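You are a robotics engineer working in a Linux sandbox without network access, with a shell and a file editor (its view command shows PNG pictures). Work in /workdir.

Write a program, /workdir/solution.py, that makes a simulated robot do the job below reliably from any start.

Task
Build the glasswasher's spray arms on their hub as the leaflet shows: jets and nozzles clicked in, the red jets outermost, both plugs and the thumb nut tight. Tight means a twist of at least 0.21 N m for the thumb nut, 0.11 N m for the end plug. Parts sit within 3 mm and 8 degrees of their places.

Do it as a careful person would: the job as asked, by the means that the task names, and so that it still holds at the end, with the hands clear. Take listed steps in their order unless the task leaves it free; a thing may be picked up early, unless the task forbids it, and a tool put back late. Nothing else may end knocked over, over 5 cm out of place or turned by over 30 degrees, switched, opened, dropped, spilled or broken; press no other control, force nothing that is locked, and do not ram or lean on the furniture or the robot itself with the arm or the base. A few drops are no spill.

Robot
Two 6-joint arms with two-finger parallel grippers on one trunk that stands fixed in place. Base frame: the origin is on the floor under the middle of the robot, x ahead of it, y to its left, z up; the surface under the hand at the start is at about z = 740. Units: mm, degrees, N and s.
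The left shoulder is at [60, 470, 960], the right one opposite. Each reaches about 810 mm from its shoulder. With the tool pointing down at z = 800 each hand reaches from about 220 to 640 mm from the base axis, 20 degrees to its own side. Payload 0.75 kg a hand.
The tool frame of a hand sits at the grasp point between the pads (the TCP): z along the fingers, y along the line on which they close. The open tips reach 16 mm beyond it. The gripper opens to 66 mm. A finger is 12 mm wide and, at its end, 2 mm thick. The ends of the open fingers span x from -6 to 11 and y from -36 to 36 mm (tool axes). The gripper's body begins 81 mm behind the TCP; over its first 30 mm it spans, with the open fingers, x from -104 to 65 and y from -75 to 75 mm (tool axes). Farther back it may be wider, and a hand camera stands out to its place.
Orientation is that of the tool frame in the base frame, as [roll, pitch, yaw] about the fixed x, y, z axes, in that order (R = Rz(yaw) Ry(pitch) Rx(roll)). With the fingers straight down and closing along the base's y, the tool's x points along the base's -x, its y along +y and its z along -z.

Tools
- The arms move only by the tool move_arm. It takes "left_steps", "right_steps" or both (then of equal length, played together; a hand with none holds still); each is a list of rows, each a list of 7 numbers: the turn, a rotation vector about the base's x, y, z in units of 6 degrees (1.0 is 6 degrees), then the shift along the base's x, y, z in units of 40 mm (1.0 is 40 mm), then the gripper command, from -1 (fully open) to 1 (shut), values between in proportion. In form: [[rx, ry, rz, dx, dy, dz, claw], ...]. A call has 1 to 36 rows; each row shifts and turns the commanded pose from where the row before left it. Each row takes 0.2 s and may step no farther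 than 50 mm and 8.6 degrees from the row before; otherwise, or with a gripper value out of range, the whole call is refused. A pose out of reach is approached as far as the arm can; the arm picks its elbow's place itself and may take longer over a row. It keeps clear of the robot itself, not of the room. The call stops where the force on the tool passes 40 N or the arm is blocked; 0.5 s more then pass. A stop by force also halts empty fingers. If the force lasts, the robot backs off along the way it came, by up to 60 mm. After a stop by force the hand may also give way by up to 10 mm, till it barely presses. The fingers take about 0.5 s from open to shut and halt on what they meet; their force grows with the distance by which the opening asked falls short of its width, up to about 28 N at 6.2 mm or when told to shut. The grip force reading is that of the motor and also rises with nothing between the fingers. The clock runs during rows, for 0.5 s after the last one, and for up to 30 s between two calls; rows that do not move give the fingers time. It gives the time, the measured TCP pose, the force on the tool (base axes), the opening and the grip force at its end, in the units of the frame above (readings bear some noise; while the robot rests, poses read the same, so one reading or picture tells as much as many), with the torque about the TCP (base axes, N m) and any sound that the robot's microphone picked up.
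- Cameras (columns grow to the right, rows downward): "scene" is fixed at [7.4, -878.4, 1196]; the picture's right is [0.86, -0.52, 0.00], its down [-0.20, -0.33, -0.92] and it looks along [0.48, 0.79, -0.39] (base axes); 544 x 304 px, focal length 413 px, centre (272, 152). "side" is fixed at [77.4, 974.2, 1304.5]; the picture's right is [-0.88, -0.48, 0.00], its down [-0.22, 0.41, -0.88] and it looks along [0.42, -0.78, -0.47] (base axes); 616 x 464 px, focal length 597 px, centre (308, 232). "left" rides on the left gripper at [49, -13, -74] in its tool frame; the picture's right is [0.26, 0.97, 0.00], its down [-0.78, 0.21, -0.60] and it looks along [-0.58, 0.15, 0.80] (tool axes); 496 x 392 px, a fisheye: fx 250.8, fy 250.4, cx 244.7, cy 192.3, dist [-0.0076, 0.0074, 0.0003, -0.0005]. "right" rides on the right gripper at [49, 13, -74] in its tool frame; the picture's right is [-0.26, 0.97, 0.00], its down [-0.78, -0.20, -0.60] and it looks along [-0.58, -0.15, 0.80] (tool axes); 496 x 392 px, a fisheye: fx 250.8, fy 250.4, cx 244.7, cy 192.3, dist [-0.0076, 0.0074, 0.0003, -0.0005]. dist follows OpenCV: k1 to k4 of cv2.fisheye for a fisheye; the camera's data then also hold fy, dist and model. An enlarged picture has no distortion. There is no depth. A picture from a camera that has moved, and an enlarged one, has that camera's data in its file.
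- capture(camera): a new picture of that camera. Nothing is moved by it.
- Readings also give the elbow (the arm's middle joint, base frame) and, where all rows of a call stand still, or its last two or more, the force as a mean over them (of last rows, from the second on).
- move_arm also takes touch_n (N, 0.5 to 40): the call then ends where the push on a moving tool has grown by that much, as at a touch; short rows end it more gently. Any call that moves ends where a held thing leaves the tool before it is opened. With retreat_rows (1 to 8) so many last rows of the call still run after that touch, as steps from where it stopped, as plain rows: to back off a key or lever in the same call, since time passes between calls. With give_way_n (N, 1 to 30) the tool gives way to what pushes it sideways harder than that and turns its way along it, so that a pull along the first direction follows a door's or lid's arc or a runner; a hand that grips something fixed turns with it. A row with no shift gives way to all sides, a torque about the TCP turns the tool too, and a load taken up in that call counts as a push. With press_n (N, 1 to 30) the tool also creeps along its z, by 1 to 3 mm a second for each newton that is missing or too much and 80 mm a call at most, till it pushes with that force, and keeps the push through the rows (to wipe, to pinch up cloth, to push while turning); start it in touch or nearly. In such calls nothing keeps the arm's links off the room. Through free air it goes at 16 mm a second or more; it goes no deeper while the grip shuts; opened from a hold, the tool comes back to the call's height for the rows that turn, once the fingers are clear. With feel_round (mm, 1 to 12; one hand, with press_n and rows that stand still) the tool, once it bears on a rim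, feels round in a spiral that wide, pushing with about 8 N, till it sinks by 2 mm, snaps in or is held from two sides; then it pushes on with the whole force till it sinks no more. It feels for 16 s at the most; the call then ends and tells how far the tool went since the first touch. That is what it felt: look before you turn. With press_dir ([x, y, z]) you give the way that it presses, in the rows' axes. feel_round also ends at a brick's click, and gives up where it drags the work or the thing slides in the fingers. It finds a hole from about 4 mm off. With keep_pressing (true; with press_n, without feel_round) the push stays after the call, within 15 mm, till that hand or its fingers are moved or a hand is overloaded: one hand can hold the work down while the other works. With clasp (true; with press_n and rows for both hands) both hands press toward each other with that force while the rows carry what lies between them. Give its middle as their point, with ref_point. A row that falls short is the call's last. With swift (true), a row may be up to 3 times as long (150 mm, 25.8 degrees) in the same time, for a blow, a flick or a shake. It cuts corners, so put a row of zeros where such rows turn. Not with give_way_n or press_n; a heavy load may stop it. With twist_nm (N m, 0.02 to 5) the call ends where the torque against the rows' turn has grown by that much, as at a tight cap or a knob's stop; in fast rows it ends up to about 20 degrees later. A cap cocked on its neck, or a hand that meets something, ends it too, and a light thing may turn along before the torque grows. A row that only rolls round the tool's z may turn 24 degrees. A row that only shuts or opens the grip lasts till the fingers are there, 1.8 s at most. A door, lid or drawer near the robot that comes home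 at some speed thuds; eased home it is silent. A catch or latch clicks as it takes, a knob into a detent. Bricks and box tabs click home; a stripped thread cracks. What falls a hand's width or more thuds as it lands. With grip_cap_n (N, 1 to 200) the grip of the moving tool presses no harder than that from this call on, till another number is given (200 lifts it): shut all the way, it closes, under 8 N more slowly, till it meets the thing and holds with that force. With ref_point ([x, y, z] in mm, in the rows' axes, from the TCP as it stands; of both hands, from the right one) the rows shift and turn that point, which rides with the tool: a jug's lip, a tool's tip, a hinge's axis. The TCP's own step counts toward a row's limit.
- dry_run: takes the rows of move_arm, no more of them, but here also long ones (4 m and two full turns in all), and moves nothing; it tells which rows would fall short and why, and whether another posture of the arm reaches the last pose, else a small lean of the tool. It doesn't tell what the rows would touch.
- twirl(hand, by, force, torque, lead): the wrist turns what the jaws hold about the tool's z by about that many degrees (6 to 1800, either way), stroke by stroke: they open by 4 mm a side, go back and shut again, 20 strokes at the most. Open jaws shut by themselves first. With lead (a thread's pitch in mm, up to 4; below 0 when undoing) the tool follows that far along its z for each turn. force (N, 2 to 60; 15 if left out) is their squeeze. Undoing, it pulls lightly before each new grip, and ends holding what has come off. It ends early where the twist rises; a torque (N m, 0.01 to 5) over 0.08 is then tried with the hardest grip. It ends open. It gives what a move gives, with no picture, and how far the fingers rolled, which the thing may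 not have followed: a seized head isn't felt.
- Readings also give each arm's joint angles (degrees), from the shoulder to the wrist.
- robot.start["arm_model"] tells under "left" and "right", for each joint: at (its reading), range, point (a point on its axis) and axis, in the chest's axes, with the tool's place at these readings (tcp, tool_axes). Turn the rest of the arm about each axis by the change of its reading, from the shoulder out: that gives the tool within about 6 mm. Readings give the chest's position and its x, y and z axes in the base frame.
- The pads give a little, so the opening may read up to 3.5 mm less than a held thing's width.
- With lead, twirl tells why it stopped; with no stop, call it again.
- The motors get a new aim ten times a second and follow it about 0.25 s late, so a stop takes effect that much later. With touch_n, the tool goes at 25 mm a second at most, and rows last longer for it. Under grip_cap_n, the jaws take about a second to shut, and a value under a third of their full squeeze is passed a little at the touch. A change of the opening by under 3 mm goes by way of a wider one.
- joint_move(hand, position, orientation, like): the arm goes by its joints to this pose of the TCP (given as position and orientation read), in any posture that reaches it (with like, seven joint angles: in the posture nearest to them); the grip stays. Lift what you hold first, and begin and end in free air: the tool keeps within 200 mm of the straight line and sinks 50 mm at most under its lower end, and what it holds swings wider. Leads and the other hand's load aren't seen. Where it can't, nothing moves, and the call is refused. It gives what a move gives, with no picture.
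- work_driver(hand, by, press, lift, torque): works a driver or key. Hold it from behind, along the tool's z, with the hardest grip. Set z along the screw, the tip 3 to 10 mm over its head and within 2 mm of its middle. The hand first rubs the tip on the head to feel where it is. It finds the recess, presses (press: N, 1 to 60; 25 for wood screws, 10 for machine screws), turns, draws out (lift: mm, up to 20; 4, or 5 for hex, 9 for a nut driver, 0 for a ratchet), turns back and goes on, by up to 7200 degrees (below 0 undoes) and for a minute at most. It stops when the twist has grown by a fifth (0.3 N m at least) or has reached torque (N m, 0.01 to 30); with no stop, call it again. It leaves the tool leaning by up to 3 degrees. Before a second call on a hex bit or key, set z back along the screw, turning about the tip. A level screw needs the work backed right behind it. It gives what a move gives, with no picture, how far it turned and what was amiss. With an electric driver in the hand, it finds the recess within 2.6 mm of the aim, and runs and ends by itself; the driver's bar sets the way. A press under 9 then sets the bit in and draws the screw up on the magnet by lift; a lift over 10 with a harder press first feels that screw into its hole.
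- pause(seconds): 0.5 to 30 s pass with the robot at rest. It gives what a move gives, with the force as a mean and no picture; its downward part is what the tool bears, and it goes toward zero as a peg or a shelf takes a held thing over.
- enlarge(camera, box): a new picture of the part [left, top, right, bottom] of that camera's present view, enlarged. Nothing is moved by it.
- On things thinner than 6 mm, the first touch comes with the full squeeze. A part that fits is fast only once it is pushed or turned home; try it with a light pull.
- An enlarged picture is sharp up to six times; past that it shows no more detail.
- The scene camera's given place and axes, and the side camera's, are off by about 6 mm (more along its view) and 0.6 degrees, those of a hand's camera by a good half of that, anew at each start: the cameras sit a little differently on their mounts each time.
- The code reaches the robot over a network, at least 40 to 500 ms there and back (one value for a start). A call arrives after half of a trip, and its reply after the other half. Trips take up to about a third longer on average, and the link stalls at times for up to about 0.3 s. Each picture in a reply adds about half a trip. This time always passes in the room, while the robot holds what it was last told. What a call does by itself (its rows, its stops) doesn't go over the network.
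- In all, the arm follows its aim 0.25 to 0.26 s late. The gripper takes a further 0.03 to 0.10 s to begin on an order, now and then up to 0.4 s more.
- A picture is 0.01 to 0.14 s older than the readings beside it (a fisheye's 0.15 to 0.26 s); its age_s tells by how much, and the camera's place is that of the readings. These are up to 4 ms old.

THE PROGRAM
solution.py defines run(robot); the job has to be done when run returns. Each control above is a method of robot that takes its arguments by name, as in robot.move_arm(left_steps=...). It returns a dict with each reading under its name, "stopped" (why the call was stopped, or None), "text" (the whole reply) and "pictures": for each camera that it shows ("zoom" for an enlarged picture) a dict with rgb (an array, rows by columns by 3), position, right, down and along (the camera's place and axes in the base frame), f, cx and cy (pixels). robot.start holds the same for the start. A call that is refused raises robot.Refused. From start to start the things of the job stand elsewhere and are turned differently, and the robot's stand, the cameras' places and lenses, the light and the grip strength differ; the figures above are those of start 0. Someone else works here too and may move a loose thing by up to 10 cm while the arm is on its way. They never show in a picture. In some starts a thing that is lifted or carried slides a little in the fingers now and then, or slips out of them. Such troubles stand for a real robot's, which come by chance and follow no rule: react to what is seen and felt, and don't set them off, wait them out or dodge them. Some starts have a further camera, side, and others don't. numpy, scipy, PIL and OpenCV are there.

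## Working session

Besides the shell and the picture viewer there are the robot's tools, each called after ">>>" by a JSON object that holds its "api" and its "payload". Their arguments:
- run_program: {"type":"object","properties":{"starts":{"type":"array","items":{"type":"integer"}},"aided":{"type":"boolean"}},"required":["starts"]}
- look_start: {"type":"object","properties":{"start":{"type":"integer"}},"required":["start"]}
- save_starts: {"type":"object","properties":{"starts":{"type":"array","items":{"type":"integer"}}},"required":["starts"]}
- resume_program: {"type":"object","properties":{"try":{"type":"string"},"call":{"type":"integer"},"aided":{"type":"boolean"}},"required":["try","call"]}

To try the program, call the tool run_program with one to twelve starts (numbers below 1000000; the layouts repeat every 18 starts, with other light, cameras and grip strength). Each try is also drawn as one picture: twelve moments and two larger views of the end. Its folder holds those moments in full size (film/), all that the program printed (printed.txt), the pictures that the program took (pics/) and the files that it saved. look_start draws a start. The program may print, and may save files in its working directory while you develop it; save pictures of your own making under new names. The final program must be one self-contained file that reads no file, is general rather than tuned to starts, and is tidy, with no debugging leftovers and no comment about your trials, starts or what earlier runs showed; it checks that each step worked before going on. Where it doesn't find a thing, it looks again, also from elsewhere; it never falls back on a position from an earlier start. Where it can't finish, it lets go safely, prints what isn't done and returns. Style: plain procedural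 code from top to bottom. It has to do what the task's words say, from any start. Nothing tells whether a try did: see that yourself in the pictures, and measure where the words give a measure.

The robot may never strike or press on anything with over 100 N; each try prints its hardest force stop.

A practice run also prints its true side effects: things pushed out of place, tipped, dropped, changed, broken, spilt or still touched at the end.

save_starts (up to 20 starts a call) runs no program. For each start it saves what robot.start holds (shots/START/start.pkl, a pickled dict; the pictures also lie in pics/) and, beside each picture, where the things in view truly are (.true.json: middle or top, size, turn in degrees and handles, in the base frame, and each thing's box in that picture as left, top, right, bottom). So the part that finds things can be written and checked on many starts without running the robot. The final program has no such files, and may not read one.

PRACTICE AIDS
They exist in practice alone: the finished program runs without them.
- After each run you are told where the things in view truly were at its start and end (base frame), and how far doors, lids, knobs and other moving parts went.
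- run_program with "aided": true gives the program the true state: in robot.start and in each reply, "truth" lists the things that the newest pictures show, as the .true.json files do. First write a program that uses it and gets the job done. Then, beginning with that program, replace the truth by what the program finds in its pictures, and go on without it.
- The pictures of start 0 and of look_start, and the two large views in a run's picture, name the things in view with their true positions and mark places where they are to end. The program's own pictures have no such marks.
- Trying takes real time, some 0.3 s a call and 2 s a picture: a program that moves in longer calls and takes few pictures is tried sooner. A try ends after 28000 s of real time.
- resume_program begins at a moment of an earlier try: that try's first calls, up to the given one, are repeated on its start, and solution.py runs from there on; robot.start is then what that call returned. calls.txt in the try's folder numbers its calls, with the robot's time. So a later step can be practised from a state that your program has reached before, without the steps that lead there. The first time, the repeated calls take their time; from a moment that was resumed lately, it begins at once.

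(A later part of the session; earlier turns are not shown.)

View /workdir/dev/o.png

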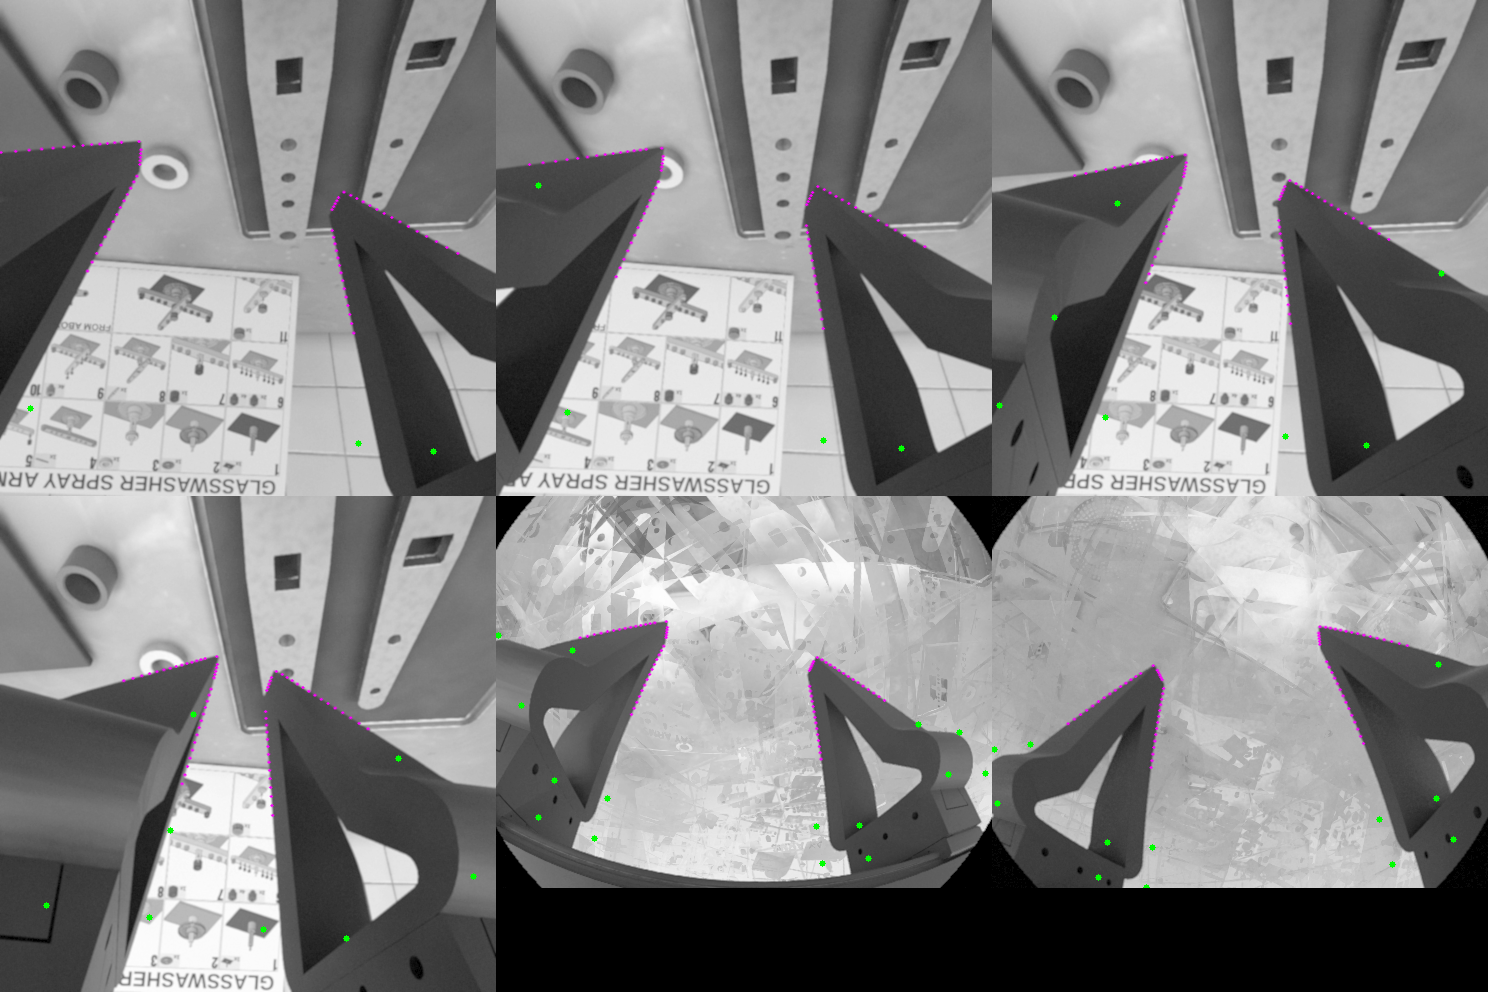

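```bash
cd /workdir; ls; ls dev dev/src; wc -l dev/src/* dev/*.py
```

```text
dev
pics
runs
shots
solution.py
start0
dev:
ba.py
ba2.py
ba3.py
ba_009_start0.pkl
ba_009_start1.pkl
ba_009_start2.pkl
cov.py
e1.py
e2.py
e3.py
e4.py
e5.py
e6.py
err0.py
fr.py
kin.py
ld.py
leaf.png
lib0.py
m_scene_0.png
m_scene_1.png
m_side_0.png
m_side_1.png
mnt.py
mont.py
o.png
o1.png
src
t_cal.py
t_cal2.py
t_cal3.py
t_dim.py
t_dim2.py
t_fin.py
t_o.py
v.py
x1.py
z0.png
z1.png
z2.png

dev/src:
a_base.py
b_calib.py
c_fit.py
dbg.py
  306 dev/src/a_base.py
   59 dev/src/b_calib.py
  216 dev/src/c_fit.py
   26 dev/src/dbg.py
   86 dev/ba.py
   33 dev/ba2.py
   32 dev/ba3.py
   17 dev/cov.py
   27 dev/e1.py
   38 dev/e2.py
   24 dev/e3.py
   37 dev/e4.py
   34 dev/e5.py
   47 dev/e6.py
   22 dev/err0.py
   24 dev/fr.py
   26 dev/kin.py
   57 dev/ld.py
   42 dev/lib0.py
   11 dev/mnt.py
   22 dev/mont.py
   16 dev/t_cal.py
   18 dev/t_cal2.py
   33 dev/t_cal3.py
   24 dev/t_dim.py
   32 dev/t_dim2.py
   47 dev/t_fin.py
    9 dev/t_o.py
   18 dev/v.py
   15 dev/x1.py
 1398 total
```

```bash
cd /workdir; cat dev/src/a_base.py
```

```text
"""Builds the glasswasher's spray arms on their hub, in the order of the leaflet."""
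from types import SimpleNamespace as Record

import cv2
import numpy as np
from scipy.spatial.transform import Rotation

HANDS = ("left", "right")
TABLE = 740.0
UP = np.array([0.0, 0.0, 1.0])
world = Record()


# ---------------------------------------------------------------- geometry

def turn(vector):
    """Rotation matrices of rotation vectors given in degrees."""
    vector = np.asarray(vector, float)
    return Rotation.from_rotvec(vector.reshape(-1, 3), degrees=True).as_matrix().reshape(vector.shape + (3,))


def turn_of(matrix):
    return Rotation.from_matrix(matrix).as_rotvec(degrees=True)


def about(axis, degrees):
    """Rotation matrices about the x (0), y (1) or z (2) axis."""
    angle = np.radians(degrees)
    matrix = np.zeros(np.shape(angle) + (3, 3))
    i, j = (axis + 1) % 3, (axis + 2) % 3
    matrix[..., axis, axis] = 1
    matrix[..., i, i] = matrix[..., j, j] = np.cos(angle)
    matrix[..., j, i] = np.sin(angle)
    matrix[..., i, j] = -np.sin(angle)
    return matrix


def norm(vector):
    return np.sqrt((np.asarray(vector, float) ** 2).sum(-1))


def unit(vector):
    return vector / (norm(vector)[..., None] + 1e-12)


def apply(matrix, vector):
    return (matrix @ np.asarray(vector, float)[..., None])[..., 0]


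def inverse(matrix):
    return np.swapaxes(matrix, -1, -2)


def wrap(degrees, period=360):
    return (degrees + period / 2) % period - period / 2


def bearing(vector):
    return np.degrees(np.arctan2(vector[..., 1], vector[..., 0]))


def heading(degrees):
    return about(2, degrees)[..., 0]


def grid(*axes):
    """All combinations of the given values, one to a row."""
    return np.stack(np.meshgrid(*axes, indexing="ij"), -1).reshape(-1, len(axes)).astype(float)


# ---------------------------------------------------------------- kinematics

UPPER_ARM, FOREARM, HAND_LENGTH = 305.94, 300.0, 200.0
FINGERS_DOWN = np.diag([-1.0, 1.0, -1.0])
JOINT_LOW = np.array([-150, -60, 19, -165, 12, -168.0])
JOINT_HIGH = np.array([150, 77, 150, 165, 121, 168.0])


def tool_axes(yaw, lean=0.0, roll=0.0):
    """The tool faces yaw, its fingers reach out that way by lean, and it is rolled sideways."""
    return about(2, yaw) @ about(1, -np.asarray(lean)) @ about(0, roll) @ FINGERS_DOWN


def elbow_and_wrist(hand, joints):
    swing, upper, fore = about(2, joints[..., 0]), joints[..., 1], joints[..., 1] + joints[..., 2]
    elbow = hand.shoulder + UPPER_ARM * (swing @ about(1, upper))[..., 2]
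    return elbow, elbow + FOREARM * (swing @ about(1, fore))[..., 2]


def pose_of(hand, joints):
    axes = (about(2, joints[..., 0]) @ about(1, joints[..., 1] + joints[..., 2]) @ about(2, joints[..., 3])
            @ about(1, joints[..., 4]) @ about(2, joints[..., 5]))
    return elbow_and_wrist(hand, joints)[1] + HAND_LENGTH * axes[..., 2], axes


def joints_of(hand, place, axes):
    wrist = place - HAND_LENGTH * axes[..., 2] - hand.shoulder
    cosine = (norm(wrist) ** 2 - UPPER_ARM ** 2 - FOREARM ** 2) / (2 * UPPER_ARM * FOREARM)
    bend = np.arccos(np.clip(cosine, -1, 1))
    lift = (np.arctan2(norm(wrist[..., :2]), wrist[..., 2])
            - np.arctan2(FOREARM * np.sin(bend), UPPER_ARM + FOREARM * np.cos(bend)))
    rest = inverse(about(2, bearing(wrist)) @ about(1, np.degrees(lift + bend))) @ axes
    return np.degrees(np.stack([np.radians(bearing(wrist)), lift, bend,
                                np.arctan2(rest[..., 1, 2], rest[..., 0, 2]),
                                np.arccos(np.clip(rest[..., 2, 2], -1, 1)),
                                np.arctan2(rest[..., 2, 1], -rest[..., 2, 0])], -1))


def joint_margin(hand, joints):
    """Degrees by which true joint angles stay inside the arm's useful range."""
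    read = joints - hand.offset
    return np.minimum(read - JOINT_LOW, JOINT_HIGH - read).min(-1)


# ---------------------------------------------------------------- robot calls

def call(name, **arguments):
    reply = getattr(world.robot, name)(**arguments)
    if "left_position" in reply:
        world.reading = reply
    return reply


def reading(hand, name):
    return world.reading[hand.name + "_" + name]


def read_pose(hand):
    angles = reading(hand, "orientation")
    return np.array(reading(hand, "position")), Rotation.from_euler("xyz", angles, degrees=True).as_matrix()


def true_joints(hand):
    return joints_of(hand, *read_pose(hand)) + hand.offset


def true_pose(hand):
    return pose_of(hand, true_joints(hand))


def camera_axes(picture):
    return Rotation.from_matrix(np.c_[picture["right"], picture["down"], picture["along"]]).as_matrix()


def set_up(robot):
    world.robot, world.reading, world.hands = robot, robot.start, []
    for name in HANDS:
        shoulder = np.add(robot.start["arm_model"][name]["point"][1], robot.start["chest position"])
        hand = Record(name=name, side=np.sign(shoulder[1]), shoulder=shoulder.round(), offset=np.zeros(6),
                      opening=66.0, held=None)
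        place, axes = read_pose(hand)
        picture = robot.start["pictures"][name]
        hand.given_mount = (axes.T @ (picture["position"] - place), axes.T @ camera_axes(picture))
        hand.mount = hand.given_mount
        hand.lens = lens_of(picture)
        hand.command = joints_of(hand, place, axes)
        world.hands.append(hand)


# ---------------------------------------------------------------- motion

def sag_and_friction(joints):
    """How far each joint hangs below its aim, and how far it trails it, in degrees."""
    sag = np.zeros(joints.shape) + [0, 0.62, 0.57, 0, -0.18, 0]
    sag[..., 1] += 0.9 * np.sin(np.radians(joints[..., 1]))
    friction = np.zeros(joints.shape) + [0.25, 0, 0.5, 0.19, 0.15, 0.33]
    friction[..., 1] = 0.58 * sag[..., 1]
    return sag, friction


def rows_for(hand, commands):
    places, axes = pose_of(hand, np.vstack([hand.command, commands]))
    claw = np.full((len(commands), 1), np.clip(1 - hand.opening / 33, -1, 1))
    return np.hstack([turn_of(axes[1:] @ inverse(axes[:-1])) / 6, np.diff(places, axis=0) / 40, claw]).tolist()


def play(moves, **options):
    """Sends (hand, commanded joints) pairs of equal length as rows, and returns the last reply."""
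    for first in range(0, len(moves[0][1]), 36):
        rows = {hand.name + "_steps": rows_for(hand, path[first:first + 36]) for hand, path in moves}
        reply = call("move_arm", **rows, **options)
        for hand, path in moves:
            hand.command = joints_of(hand, *read_pose(hand)) if reply["stopped"] else path[first:first + 36][-1]
        if reply["stopped"]:
            break
    return reply


def path_lengths(hand, path):
    """Distance along a joint path, in which a degree of turn counts as 5.5 mm."""
    places, axes = pose_of(hand, path)
    steps = np.maximum(norm(np.diff(places, axis=0)), 5.5 * norm(turn_of(axes[1:] @ inverse(axes[:-1]))))
    return np.r_[0, np.cumsum(steps + 1e-6)]


def along(path, lengths, at):
    return np.stack([np.interp(at, lengths, column) for column in path.T], -1)


def paced(hand, waypoints, speed):
    """Commands, one to a row, that lead through true joint angles with an easy start and end."""
    sag = sag_and_friction(hand.command)[0]
    path = np.vstack([true_joints(hand), waypoints]) - hand.offset
    path = along(path, np.arange(len(path)), np.linspace(0, len(path) - 1, 6 * len(path)))
    lengths = path_lengths(hand, path)
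    for count in range(1, 400):
        steps = np.minimum(speed, np.minimum(np.arange(1, count + 1) * 10.0, np.arange(count, 0, -1) * 7.0 - 3))
        if steps.sum() >= lengths[-1]:
            break
    path = along(path, lengths, np.r_[0, np.cumsum(steps)] / steps.sum() * lengths[-1])
    sag, friction = sag_and_friction(path[1:])
    commands, lead = path[1:] - sag, np.clip((hand.command - path[0] + sag[0]) / friction[0], -1, 1)
    for row, change in enumerate(np.diff(path, axis=0)):
        lead = np.clip(lead + change / 0.12, -1, 1)
        commands[row] += lead * friction[row]
    return commands


def within_rows(hand, commands):
    """Splits any step that is longer than a row may be."""
    path = np.vstack([hand.command, commands])
    pieces = np.ceil(np.diff(path_lengths(hand, path)) / 45).astype(int)
    return np.vstack([np.linspace(a, b, n + 1)[1:] for a, b, n in zip(path[:-1], path[1:], pieces)])


def follow(moves, speed=40.0, rest=0, **options):
    """Leads each hand through its true joint angles at so many mm a row, then rests so many rows."""
    paths = [within_rows(hand, paced(hand, waypoints, speed)) for hand, waypoints in moves]
    count = max(map(len, paths)) + rest
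    return play([(hand, path[np.minimum(np.arange(count), len(path) - 1)]) for (hand, _), path in zip(moves, paths)],
                **options)


def anchor(hand):
    """Makes the commanded pose known again; the hand has to be in free air."""
    read = joints_of(hand, *read_pose(hand))
    hand.command = read - sag_and_friction(read)[0]
    place, axes = pose_of(hand, hand.command)
    call("joint_move", hand=hand.name, position=place.tolist(),
         orientation=Rotation.from_matrix(axes).as_euler("xyz", degrees=True).tolist())


# ---------------------------------------------------------------- cameras

def lens_of(picture):
    height, width = picture["rgb"].shape[:2]
    fisheye = picture.get("model") == "fisheye"
    return Record(focal=np.array([picture["f"], picture.get("fy", picture["f"])]), size=np.array([width, height]),
                  middle=np.array([picture["cx"], picture["cy"]]), dist=picture["dist"] if fisheye else None)


def distortion(lens, angle):
    return 1 + sum(k * angle ** (2 * i + 2) for i, k in enumerate(lens.dist))


def to_pixels(lens, points):
    """Pixels of points given in the camera's axes."""
    if lens.dist is None:
        return lens.middle + lens.focal * points[..., :2] / np.maximum(points[..., 2:], 1e-3)
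    radius = norm(points[..., :2]) + 1e-9
    angle = np.arctan2(radius, points[..., 2])
    return lens.middle + lens.focal * points[..., :2] * (angle * distortion(lens, angle) / radius)[..., None]


def to_rays(lens, pixels):
    flat = (pixels - lens.middle) / lens.focal
    if lens.dist is None:
        return unit(np.concatenate([flat, np.ones(flat.shape[:-1] + (1,))], -1))
    angle = radius = norm(flat)[..., None] + 1e-9
    for _ in range(3):
        angle = radius / distortion(lens, angle)
    return np.concatenate([np.sin(angle) * flat / radius, np.cos(angle)], -1)


def camera_pose(hand, place, axes):
    return place + apply(axes, hand.mount[0]), axes @ hand.mount[1]


def locate_view(view):
    view.tool = pose_of(view.hand, view.joints + view.hand.offset)
    view.place, view.axes = camera_pose(view.hand, *view.tool)


def project(view, points):
    return to_pixels(view.lens, (points - view.place) @ view.axes)


def rays(view, pixels):
    return to_rays(view.lens, np.asarray(pixels, float)) @ view.axes.T


def take_view(hand, box=None):
    """A picture of the hand's camera, enlarged if a box is given, with the camera's true pose."""
    if box is None:
        reply = call("capture", camera=hand.name)
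    else:
        reply = call("enlarge", camera=hand.name, box=[float(value) for value in box])
    picture = next(iter(reply["pictures"].values()))
    axes = camera_axes(picture) @ hand.given_mount[1].T
    view = Record(hand=hand, rgb=picture["rgb"], lens=lens_of(picture), opening=reading(hand, "opening"),
                  joints=joints_of(hand, picture["position"] - axes @ hand.given_mount[0], axes))
    locate_view(view)
    debug_view(view, reply)  #DBG
    return view
```

```bash
cd /workdir; cat dev/src/b_calib.py dev/src/c_fit.py dev/src/dbg.py dev/x1.py dev/ld.py
```

```text
# ---------------------------------------------------------------- calibration

def feature_matches(views):
    """View numbers and camera rays of the features that two pictures share."""
    sift, found = cv2.SIFT_create(1200, contrastThreshold=0.012, enable_precise_upscale=True), []
    for view in views:
        keys, marks = sift.detectAndCompute(cv2.cvtColor(view.rgb, cv2.COLOR_RGB2GRAY), clear_of_fingers(view, 9))
        found.append((to_rays(view.lens, np.array([key.pt for key in keys])),
                      np.sqrt(marks / marks.sum(1, keepdims=True))))
    pairs, first, second = [], [], []
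    for i, (rays_i, marks_i) in enumerate(found):
        for j, (rays_j, marks_j) in enumerate(found[:i]):
            likeness = marks_i @ marks_j.T
            best, rows = likeness.argmax(1), np.arange(len(likeness))
            top, mutual = likeness[rows, best], likeness.argmax(0)[best] == rows
            likeness[rows, best] = 0
            good = mutual & (1 - top < 0.62 * (1 - likeness.max(1)))
            pairs += [(i, j)] * good.sum()
            first.append(rays_i[good])
            second.append(rays_j[best[good]])
    return np.array(pairs), np.vstack(first), np.vstack(second)


def set_calibration(values, views):
    for hand, own in zip(world.hands, values.reshape(2, 12)):
        hand.offset = own[:6]
        hand.mount = (hand.given_mount[0] + own[6:9], turn(own[9:]) @ hand.given_mount[1])
    for view in views:
        locate_view(view)


def calibrate(views):
    """Finds the joints' true zeros and the cameras' true mounts, so that the rays of shared features meet."""
    pairs, first, second = feature_matches(views)
    spread = np.tile([0.7, 0.7, 0.7, 2.5, 2.5, 2.5, 2.5, 2.5, 2.5, 0.3, 0.3, 0.3], 2)

    def misfit(values):
        set_calibration(values, views)
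        places, axes = np.array([view.place for view in views]), np.array([view.axes for view in views])
        a, b = apply(axes[pairs[:, 0]], first), apply(axes[pairs[:, 1]], second)
        base, across = places[pairs[:, 1]] - places[pairs[:, 0]], np.cross(a, b)
        skew = (base * across).sum(1) / np.hypot(norm(np.cross(base, a)), norm(np.cross(base, b)))
        ranges = [(np.cross(base, ray) * across).sum(1) / (norm(across) ** 2 + 1e-9) for ray in (b, a)]
        return np.degrees(skew), (np.minimum(*ranges) > 60) & (np.maximum(*ranges) < 2500)

    values = np.zeros(24)
    for scale in np.r_[np.geomspace(3, 0.1, 16), [0.1] * 4]:
        skew, ahead = misfit(values)
        slopes = np.stack([(misfit(values + 0.01 * step)[0] - skew) / 0.01 for step in np.eye(24)], 1)
        weight = ahead / (1 + (skew / scale) ** 2) ** 2 / (2 * scale) ** 2
        normal = slopes.T @ (weight[:, None] * slopes) + np.diag(spread ** -2.0)
        values = values - np.linalg.solve(normal, slopes.T @ (weight * skew) + values / spread ** 2)
    skew, ahead = misfit(values)
    agree = ahead & (np.abs(skew) < 0.15)
    log("calibration", len(skew), agree.sum(), values, np.sqrt(np.diag(np.linalg.inv(normal))) * 10)  #DBG
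    DBG.matches = pairs[agree], first[agree], second[agree]  #DBG
    return agree.sum() > max(300, 0.3 * len(skew))


# ---------------------------------------------------------------- solids

def circle(radius, x=0.0, y=0.0, count=32):
    return [x, y] + radius * heading(np.arange(count) * 360 / count)[:, :2]


def rectangle(length, width, corner=0.01):
    arcs = [heading(np.linspace(start, start + 90, 5))[:, :2] * corner
            + np.sign(heading(start + 45)[:2]) * [length / 2 - corner, width / 2 - corner] for start in range(0, 360, 90)]
    return np.vstack(arcs)


def edge_of(outline, height, step):
    """Evenly spaced points and their tangents along a closed outline at a height."""
    loop = np.vstack([outline, outline[:1]])
    lengths = np.r_[0, np.cumsum(norm(np.diff(loop, axis=0)) + 1e-9)]
    count = max(20, int(lengths[-1] / step))
    at = (np.arange(count) + 0.5) * lengths[-1] / count
    points = np.c_[along(loop, lengths, at), np.full(count, height)]
    ahead = along(loop, lengths, at + 0.45 * min(2, at[0])) - along(loop, lengths, at - 0.45 * min(2, at[0]))
    return np.hstack([points, unit(np.c_[ahead, np.zeros(count)])])


def section(outlines, cell):
    """A raster of the area inside the first outline and outside the others."""
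    corner = outlines[0].min(0) - 2 * cell
    raster = np.zeros(((outlines[0].max(0) - corner) / cell + 3).astype(int)[::-1], np.uint8)
    cv2.fillPoly(raster, [np.round((outline - corner) / cell * 16).astype(np.int32) for outline in outlines], 1, shift=4)
    return Record(raster=cv2.erode(raster, np.ones((3, 3))), corner=corner, cell=cell)


def lathe(profile, marks=(), step=2.5, smooth=()):
    """A solid of revolution from its (radius, height) outline; marks are further circles on its surface."""
    profile = np.array(profile, float)
    circles = [point for i, point in enumerate(profile) if point[0] > 0 and i not in smooth] + list(marks)
    walls = [(a, b) for a, b in zip(profile[:-1], profile[1:]) if b[1] - a[1] > 1.5 and min(a[0], b[0]) > 0]
    return Record(round=True, walls=walls, step=step, section=section([profile - [0.5, 0] * (profile[:, :1] == 0)], 0.15),
                  edges=np.vstack([edge_of(circle(radius, count=96), height, step) for radius, height in circles]))


def prism(outline, low, high, holes=(), step=4.0, foot=True):
    """An upright solid with holes that open at its top."""
    edges = [edge_of(outline, high, step)] + [edge_of(hole, high, step / 2) for hole in holes]
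    return Record(round=False, walls=[], low=low, high=high, section=section([outline], 0.3),
                  edges=np.vstack(edges + [edge_of(outline, low, 2 * step)] * foot))


def inside(solid, points):
    flat = np.stack([norm(points[..., :2]), points[..., 2]], -1) if solid.round else points[..., :2]
    cut = solid.section
    cells = np.clip(np.round((flat - cut.corner) / cut.cell).astype(int), 0, np.array(cut.raster.shape[::-1]) - 1)
    filled = cut.raster[cells[..., 1], cells[..., 0]] > 0
    return filled if solid.round else filled & (points[..., 2] > solid.low + 0.1) & (points[..., 2] < solid.high - 0.1)


def outline_seen_from(solid, eye):
    """The solid's edges, and the lines along which its round walls turn away from the eye."""
    edges = [solid.edges]
    for (r0, z0), (r1, z1) in solid.walls:
        cosine = (r0 + (r1 - r0) / (z1 - z0) * (eye[2] - z0)) / (norm(eye[:2]) + 1e-9)
        share = np.linspace(0, 1, int((z1 - z0) / solid.step * 2) + 3)[1:-1, None]
        for side in (-1, 1) if abs(cosine) < 1 else ():
            out = heading(bearing(eye) + side * np.degrees(np.arccos(cosine)))
            foot, line = r0 * out + z0 * UP, (r1 - r0) * out + (z1 - z0) * UP
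            edges.append(np.hstack([foot + share * line, 0 * share + unit(line)]))
    return np.vstack(edges)


def hidden(points, eye, things):
    """Which points lie behind one of the things, as seen from the eye."""
    strides = np.r_[0.6, 1.2, 2, 3, 4.5, 6, 8, 10, 12.5, 15:40:3, 42:170:6]
    line = points[:, None] + strides[:, None] * unit(eye - points)[:, None]
    covered = np.zeros(len(points), bool)
    for thing in things:
        near = norm(line - thing.place) < thing.shape.reach
        local, filled = (line[near] - thing.place) @ thing.axes, np.zeros(near.shape, bool)
        filled[near] = np.any([inside(solid, local) for solid in thing.shape.solids], 0)
        covered |= filled.any(1)
    return covered


def sample(image, pixels):
    """Image values between pixels, for an array of pixels of any shape."""
    flat = pixels.reshape(-1, 2).astype(np.float32)
    padded = np.resize(flat, (len(flat) // 1000 + 1, 1000, 2))
    values = cv2.remap(image, padded, None, cv2.INTER_LINEAR, borderMode=cv2.BORDER_CONSTANT)
    return values.reshape((-1,) + image.shape[2:])[:len(flat)].reshape(pixels.shape[:-1] + image.shape[2:])


def visible_edges(thing, view, others):
    """Edge points of the thing that the view shows, their pixels and the edges' normals in the picture."""
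    eye = (view.place - thing.place) @ thing.axes
    edges = np.vstack([outline_seen_from(solid, eye) for solid in thing.shape.solids])
    points, tangents = thing.place + edges[:, :3] @ thing.axes.T, edges[:, 3:] @ thing.axes.T
    pixels = project(view, points)
    shown = (sample(usable(view), pixels) == 255) & ((points - view.place) @ view.axes[:, 2] > 20)
    shown[shown] = ~hidden(points[shown], view.place, [thing] + others)
    ahead = unit(project(view, points[shown] + 0.1 * tangents[shown]) - pixels[shown])
    return points[shown], pixels[shown], ahead[:, ::-1] * [1, -1]


# ---------------------------------------------------------------- fitting shapes to pictures

def brightness(rgb):
    """Colours on a scale on which a change of light is about a shift."""
    return np.log(rgb.astype(np.float32) + 25)


def edge_field(image, faint):
    """Each pixel's edge strength from 0 to 1, as a vector at twice the angle of the edge's normal."""
    dx, dy = (cv2.Scharr(image, -1, *order, scale=1 / 32).reshape(image.shape[:2] + (-1,)) for order in ((1, 0), (0, 1)))
    xx, yy, xy = (dx * dx).mean(2), (dy * dy).mean(2), (dx * dy).mean(2)
    return np.dstack([xx - yy, 2 * xy]) / (xx + yy + faint ** 2)[..., None]


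def doubled(normals):
    return np.stack([normals[..., 0] ** 2 - normals[..., 1] ** 2, 2 * normals[..., 0] * normals[..., 1]], -1)


def usable(view):
    if not hasattr(view, "usable"):
        view.usable = clear_of_fingers(view, 0.9)
    return view.usable


def prepare(view):
    if not hasattr(view, "field"):
        view.smooth = cv2.GaussianBlur(brightness(view.rgb), (0, 0), 1.1 if view.lens.dist is None else 0.6)
        slope = cv2.Scharr(view.smooth, -1, 1, 0, scale=1 / 32)
        view.faint = max(0.003, 3.5 * float(np.median(np.abs(slope[usable(view) > 0])))) if usable(view).any() else 1.0
        view.field = edge_field(view.smooth, 2 * view.faint) * (usable(view) > 0)[..., None]


def moved(thing, change, frame, pivot):
    """The thing shifted along and turned about the frame's axes, by mm and degrees."""
    rotation = turn(frame @ change[3:])
    return Record(**{**vars(thing), "axes": rotation @ thing.axes,
                     "place": pivot + frame @ change[:3] + rotation @ (thing.place - pivot)})


def pixel_slopes(view, points, pixels, frame, pivot):
    """How the pixels move with each of the six ways of moving."""
    steps = [np.broadcast_to(axis, points.shape) for axis in frame.T]
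    steps += [np.cross(np.radians(axis), points - pivot) for axis in frame.T]
    return np.stack([(project(view, points + 0.05 * step) - pixels) / 0.05 for step in steps], -1)


def nearest_edges(view, pixels, normals, reach, gate):
    """Distance along each normal to the most likely edge of the picture, and that edge's strength."""
    offsets = np.arange(-reach - 1, reach + 1.1, 0.5)
    line = pixels[:, None] + offsets[:, None] * normals[:, None]
    profile = sum(sample(view.smooth, line + side * normals[:, None, ::-1] * [1, -1]) for side in (-1.5, 0, 1.5)) / 3
    slope = np.sqrt(((profile[:, 2:] - profile[:, :-2]) ** 2).mean(2))
    before, here, after = slope[:, :-2], slope[:, 1:-1], slope[:, 2:]
    strength = here ** 2 / (here ** 2 + (1.5 * view.faint) ** 2) * ((here >= before) & (here > after))
    strength = strength * (sample(gate, line[:, 2:-2]) > 127)
    best = (strength * here ** 0.3 * np.exp(-(offsets[2:-2] / reach) ** 2)).argmax(1)[:, None]
    before, here, after, strength = (np.take_along_axis(a, best, 1)[:, 0] for a in (before, here, after, strength))
    between = np.clip((before - after) / np.minimum(2 * (before - 2 * here + after), -1e-9), -0.5, 0.5)
    return offsets[2:-2][best[:, 0]] + 0.5 * between, strength


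def fit(thing, views, spread, frame=np.eye(3), others=(), gates=None, tries=400):
    """The pose near the thing's, within the six spreads, whose edges lie best on those of the pictures.

    Returns a copy of the thing; its support is the share of its edge points that found an edge.
    """
    spread, total = np.array(spread, float) + 1e-4, np.zeros(6)
    pivot, others, chance = thing.place + thing.shape.middle * thing.axes[:, 2], list(others), np.random.default_rng(0)
    gates = gates or [usable(view) for view in views]
    for view in views:
        prepare(view)

    def look():
        now, seen = moved(thing, total, frame, pivot), []
        for view, gate in zip(views, gates):
            points, pixels, normals = visible_edges(now, view, others)
            if len(points) > 8:
                seen.append((view, gate, pixels, normals, pixel_slopes(view, points, pixels, frame, pivot + frame @ total[:3])))
        return seen

    width = np.diag(spread)
    for stage in range(7 if tries else 0):
        if stage in (0, 2, 4):
            seen, centre = look(), total.copy()
        guesses = total + np.vstack([np.zeros(6), chance.normal(size=(tries * (3 if stage == 0 else 1), 6)) @ width])
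        score, count = np.zeros(len(guesses)), 1
        for view, gate, pixels, normals, slopes in seen:
            stride = len(pixels) * len(seen) // 500 + 1
            pixels, normals, slopes = pixels[::stride], normals[::stride], slopes[::stride]
            blur = np.clip(0.2 * np.sqrt((((normals[:, None] @ slopes)[:, 0] @ width.T) ** 2).sum(1).mean()), 0.6, 6)
            field = cv2.GaussianBlur(view.field * (gate > 0)[..., None], (0, 0), blur) * max(1.0, blur / 2)
            at = pixels + np.einsum("nij,gj->gni", slopes, guesses - centre, optimize=True)
            score, count = score + np.einsum("gni,ni->g", sample(field, at), doubled(normals)), count + len(pixels)
        order = np.argsort(0.002 * ((guesses / spread) ** 2).sum(1) - score / count)
        total, elite = guesses[order[0]], guesses[order[:16]]
        width = np.linalg.cholesky((elite - total).T @ (elite - total) / 32 + 0.12 * width.T @ width).T
    support, count = 0.0, 0
    for reach in (4, 3, 2.5, 2):
        seen = look()
        if not seen:
            break
        found = [nearest_edges(view, pixels, normals, reach, gate) for view, gate, pixels, normals, _ in seen]
        gaps, strength = (np.concatenate(column) for column in zip(*found))
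        slopes, step = np.vstack([(normals[:, None] @ slopes)[:, 0] for *_, normals, slopes in seen]), np.zeros(6)
        for _ in range(5):
            weight = strength / (1 + ((gaps - slopes @ step) / (0.4 * reach)) ** 2) ** 2
            normal = slopes.T @ (weight[:, None] * slopes) / 4 + np.diag(spread ** -2.0)
            step = np.linalg.solve(normal, slopes.T @ (weight * gaps) / 4 - total / spread ** 2)
        total, count = total + step, len(gaps)
        support = float(np.mean(strength * np.exp(-((gaps - slopes @ step) / 1.5) ** 2)))
    result = moved(thing, total, frame, pivot)
    result.support, result.count = support, count
    return result


import pickle, time, traceback, os
np.set_printoptions(precision=1, suppress=True, linewidth=200)
DBG = Record(views=[], file=None, truth={}, on=True, t0=time.time())
def log(*a):
    if not DBG.on: return
    if DBG.file is None: DBG.file = open('log.txt', 'w')
    a = [round(float(x), 2) if isinstance(x, (float, np.floating)) else x for x in a]
    print('%6.1f' % world.reading.get('time', 0), *a, file=DBG.file, flush=True)
def plain(x):
    return x
def debug_view(view, reply):
    view.number = len(DBG.views)
    d = {k: v for k, v in vars(view).items() if k not in ('hand', 'rgb')}
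    d.update(hand=view.hand.name, png=cv2.imencode('.png', view.rgb)[1].tobytes(), truth=reply.get('truth'), time=world.reading['time'], held=getattr(view.hand.held, 'kind', None))
    DBG.views.append(d)
def debug_save():
    hands = [{k: v for k, v in vars(h).items() if k in ('name', 'side', 'shoulder', 'offset', 'given_mount', 'mount', 'lens')} for h in world.hands]
    pickle.dump(dict(views=DBG.views, hands=hands, extra=getattr(DBG, 'extra', None)), open('log.pkl', 'wb'))
def guarded(fn, robot):
    try: fn(robot)
    except Exception:
        log(traceback.format_exc()); print(traceback.format_exc()[-400:])
    finally:
        log('cpu', time.process_time(), 'wall', time.time() - DBG.t0); debug_save()


SURVEY = [(330, 520, 990, 5, -20), (440, 570, 970, 25, -20), (530, 480, 970, -10, -20), (560, 330, 970, -50, -5),
          (330, 330, 1000, -20, -15), (320, 150, 1000, -35, 0), (470, 170, 980, -55, 12), (540, 230, 960, -30, 42),
          (560, 230, 960, -135, -8), (400, 260, 980, 50, 8), (480, 400, 970, 130, -10)]
def main(robot):
    set_up(robot)
    for hand in world.hands: anchor(hand)
    for i in range(len(SURVEY)):
        moves=[]
        for hand in world.hands:
            x,y,z,yaw,lean=SURVEY[(i+(5 if hand.side<0 else 0))%len(SURVEY)]
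            moves.append((hand,[joints_of(hand,np.array([x,hand.side*y,z]),tool_axes(hand.side*yaw,lean))]))
        r=follow(moves,rest=2)
        for hand,(q,) in moves:
            take_view(hand); log(hand.name,true_pose(hand)[0]-pose_of(hand,q)[0],(true_joints(hand)-q)*10,r['stopped'])
def run(robot): guarded(main,robot)
# offline loader: exec sources, load a run
import sys,glob,os
sys.path.insert(0,'/workdir/dev'); from v import montage,write
for _f in sorted(glob.glob('/workdir/dev/src/[a-z]_*.py')): exec(compile(open(_f).read(),_f,'exec'))
exec(open('/workdir/dev/src/dbg.py').read())
def log(*a): print(*[round(float(x),2) if isinstance(x,(float,np.floating)) else x for x in a])
def load(run):
    D=pickle.load(open(f'/workdir/runs/{run}/log.pkl','rb'))
    world.hands=[Record(**h,opening=66.,held=None) for h in D['hands']]; world.reading={}
    V=[]
    for d in D['views']:
        v=Record(**d); v.hand=[h for h in world.hands if h.name==d['hand']][0]; v.rgb=cv2.imdecode(np.frombuffer(v.png,np.uint8),1); V.append(v)
    DBG.extra=D.get('extra')
    return V
def show(V,cols=4,name='o',scale=1):
    M=montage([getattr(v,'im',v.rgb) for v in V],cols,names=[v.number for v in V])
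    write(f'/workdir/dev/{name}.png',cv2.resize(M,None,fx=scale,fy=scale,interpolation=cv2.INTER_AREA))
def draw(view,things,others=(),col=(255,0,255),scale=1):
    im=getattr(view,'im',view.rgb).copy()
    for t in things:
        p,u,n=visible_edges(t,view,list(others))
        for a in u: cv2.circle(im,tuple(np.round(a*16).astype(int)),14,col,-1,cv2.LINE_AA,4)
    view.im=im
def old(run,cal):
    "pictures of the early experiments as views"
    load(cal); set_calibration(np.load(f'/workdir/runs/{cal}/cal.npy'),[]); V=[]
    for i,e in enumerate(pickle.load(open(f'/workdir/runs/{run}/log.pkl','rb'))['log']):
        p=e['pic']; h=min(world.hands,key=lambda h:norm(p['position']-e['read'][h.name+'_position']))
        axes=camera_axes(p)@h.given_mount[1].T
        v=Record(hand=h,rgb=p['rgb'],lens=lens_of(p),opening=e['read'][h.name+'_opening'],joints=joints_of(h,p['position']-axes@h.given_mount[0],axes),number=i,name=e['name'],truth=e['truth'],pic=p,read=e['read'])
        locate_view(v); V.append(v)
    return V
def survey_of(s):
    V=load(f'sv{s}'); set_calibration(np.load(f'/workdir/runs/sv{s}/cal.npy'),V); return V
def shape_fit(make,x0,views,sd,reaches=(14,10,7,5,4,3,2.5,2),others=lambda x:[]):
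    "make(x)->list of things; GN on all parameters with nearest-sample correspondences"
    from scipy.spatial import cKDTree
    x=np.array(x0,float); sd=np.array(sd,float)
    for v in views: prepare(v)
    for reach in reaches:
        T=make(x); TT=[make(x+0.05*e) for e in np.eye(len(x))]; A=[];G=[];S=[]
        for v in views:
            for k,t in enumerate(T):
                p,u,n=visible_edges(t,v,[o for o in T if o is not t])
                if len(p)<5: continue
                g,s=nearest_edges(v,u,n,reach,usable(v)); J=[]
                for T2 in TT:
                    t2=T2[k]; e=np.vstack([outline_seen_from(so,(v.place-t2.place)@t2.axes) for so in t2.shape.solids]); P=t2.place+e[:,:3]@t2.axes.T
                    d,i=cKDTree(P).query(p); tang=e[i,3:]@t2.axes.T; q=P[i]+tang*((p-P[i])*tang).sum(1)[:,None]
                    J.append(((project(v,q)-u)*n).sum(1)/0.05*(d<.3))
                A.append(np.array(J).T);G.append(g);S.append(s)
        A=np.vstack(A);G=np.concatenate(G);S=np.concatenate(S); st=np.zeros(len(x))
        for _ in range(6):
            w=S/(1+((G-A@st)/(0.4*reach))**2)**2; N=A.T@(w[:,None]*A)+np.diag(sd**-2.); st=np.linalg.solve(N,A.T@(w*G)-(x-x0)/sd**2)
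        x=x+st
    return x,np.sqrt(np.diag(np.linalg.inv(N)))
def body(solids,place,axes=np.eye(3),reach=250,middle=10): return Record(shape=Record(solids=solids,reach=reach,middle=middle),place=np.array(place,float),axes=axes)
```

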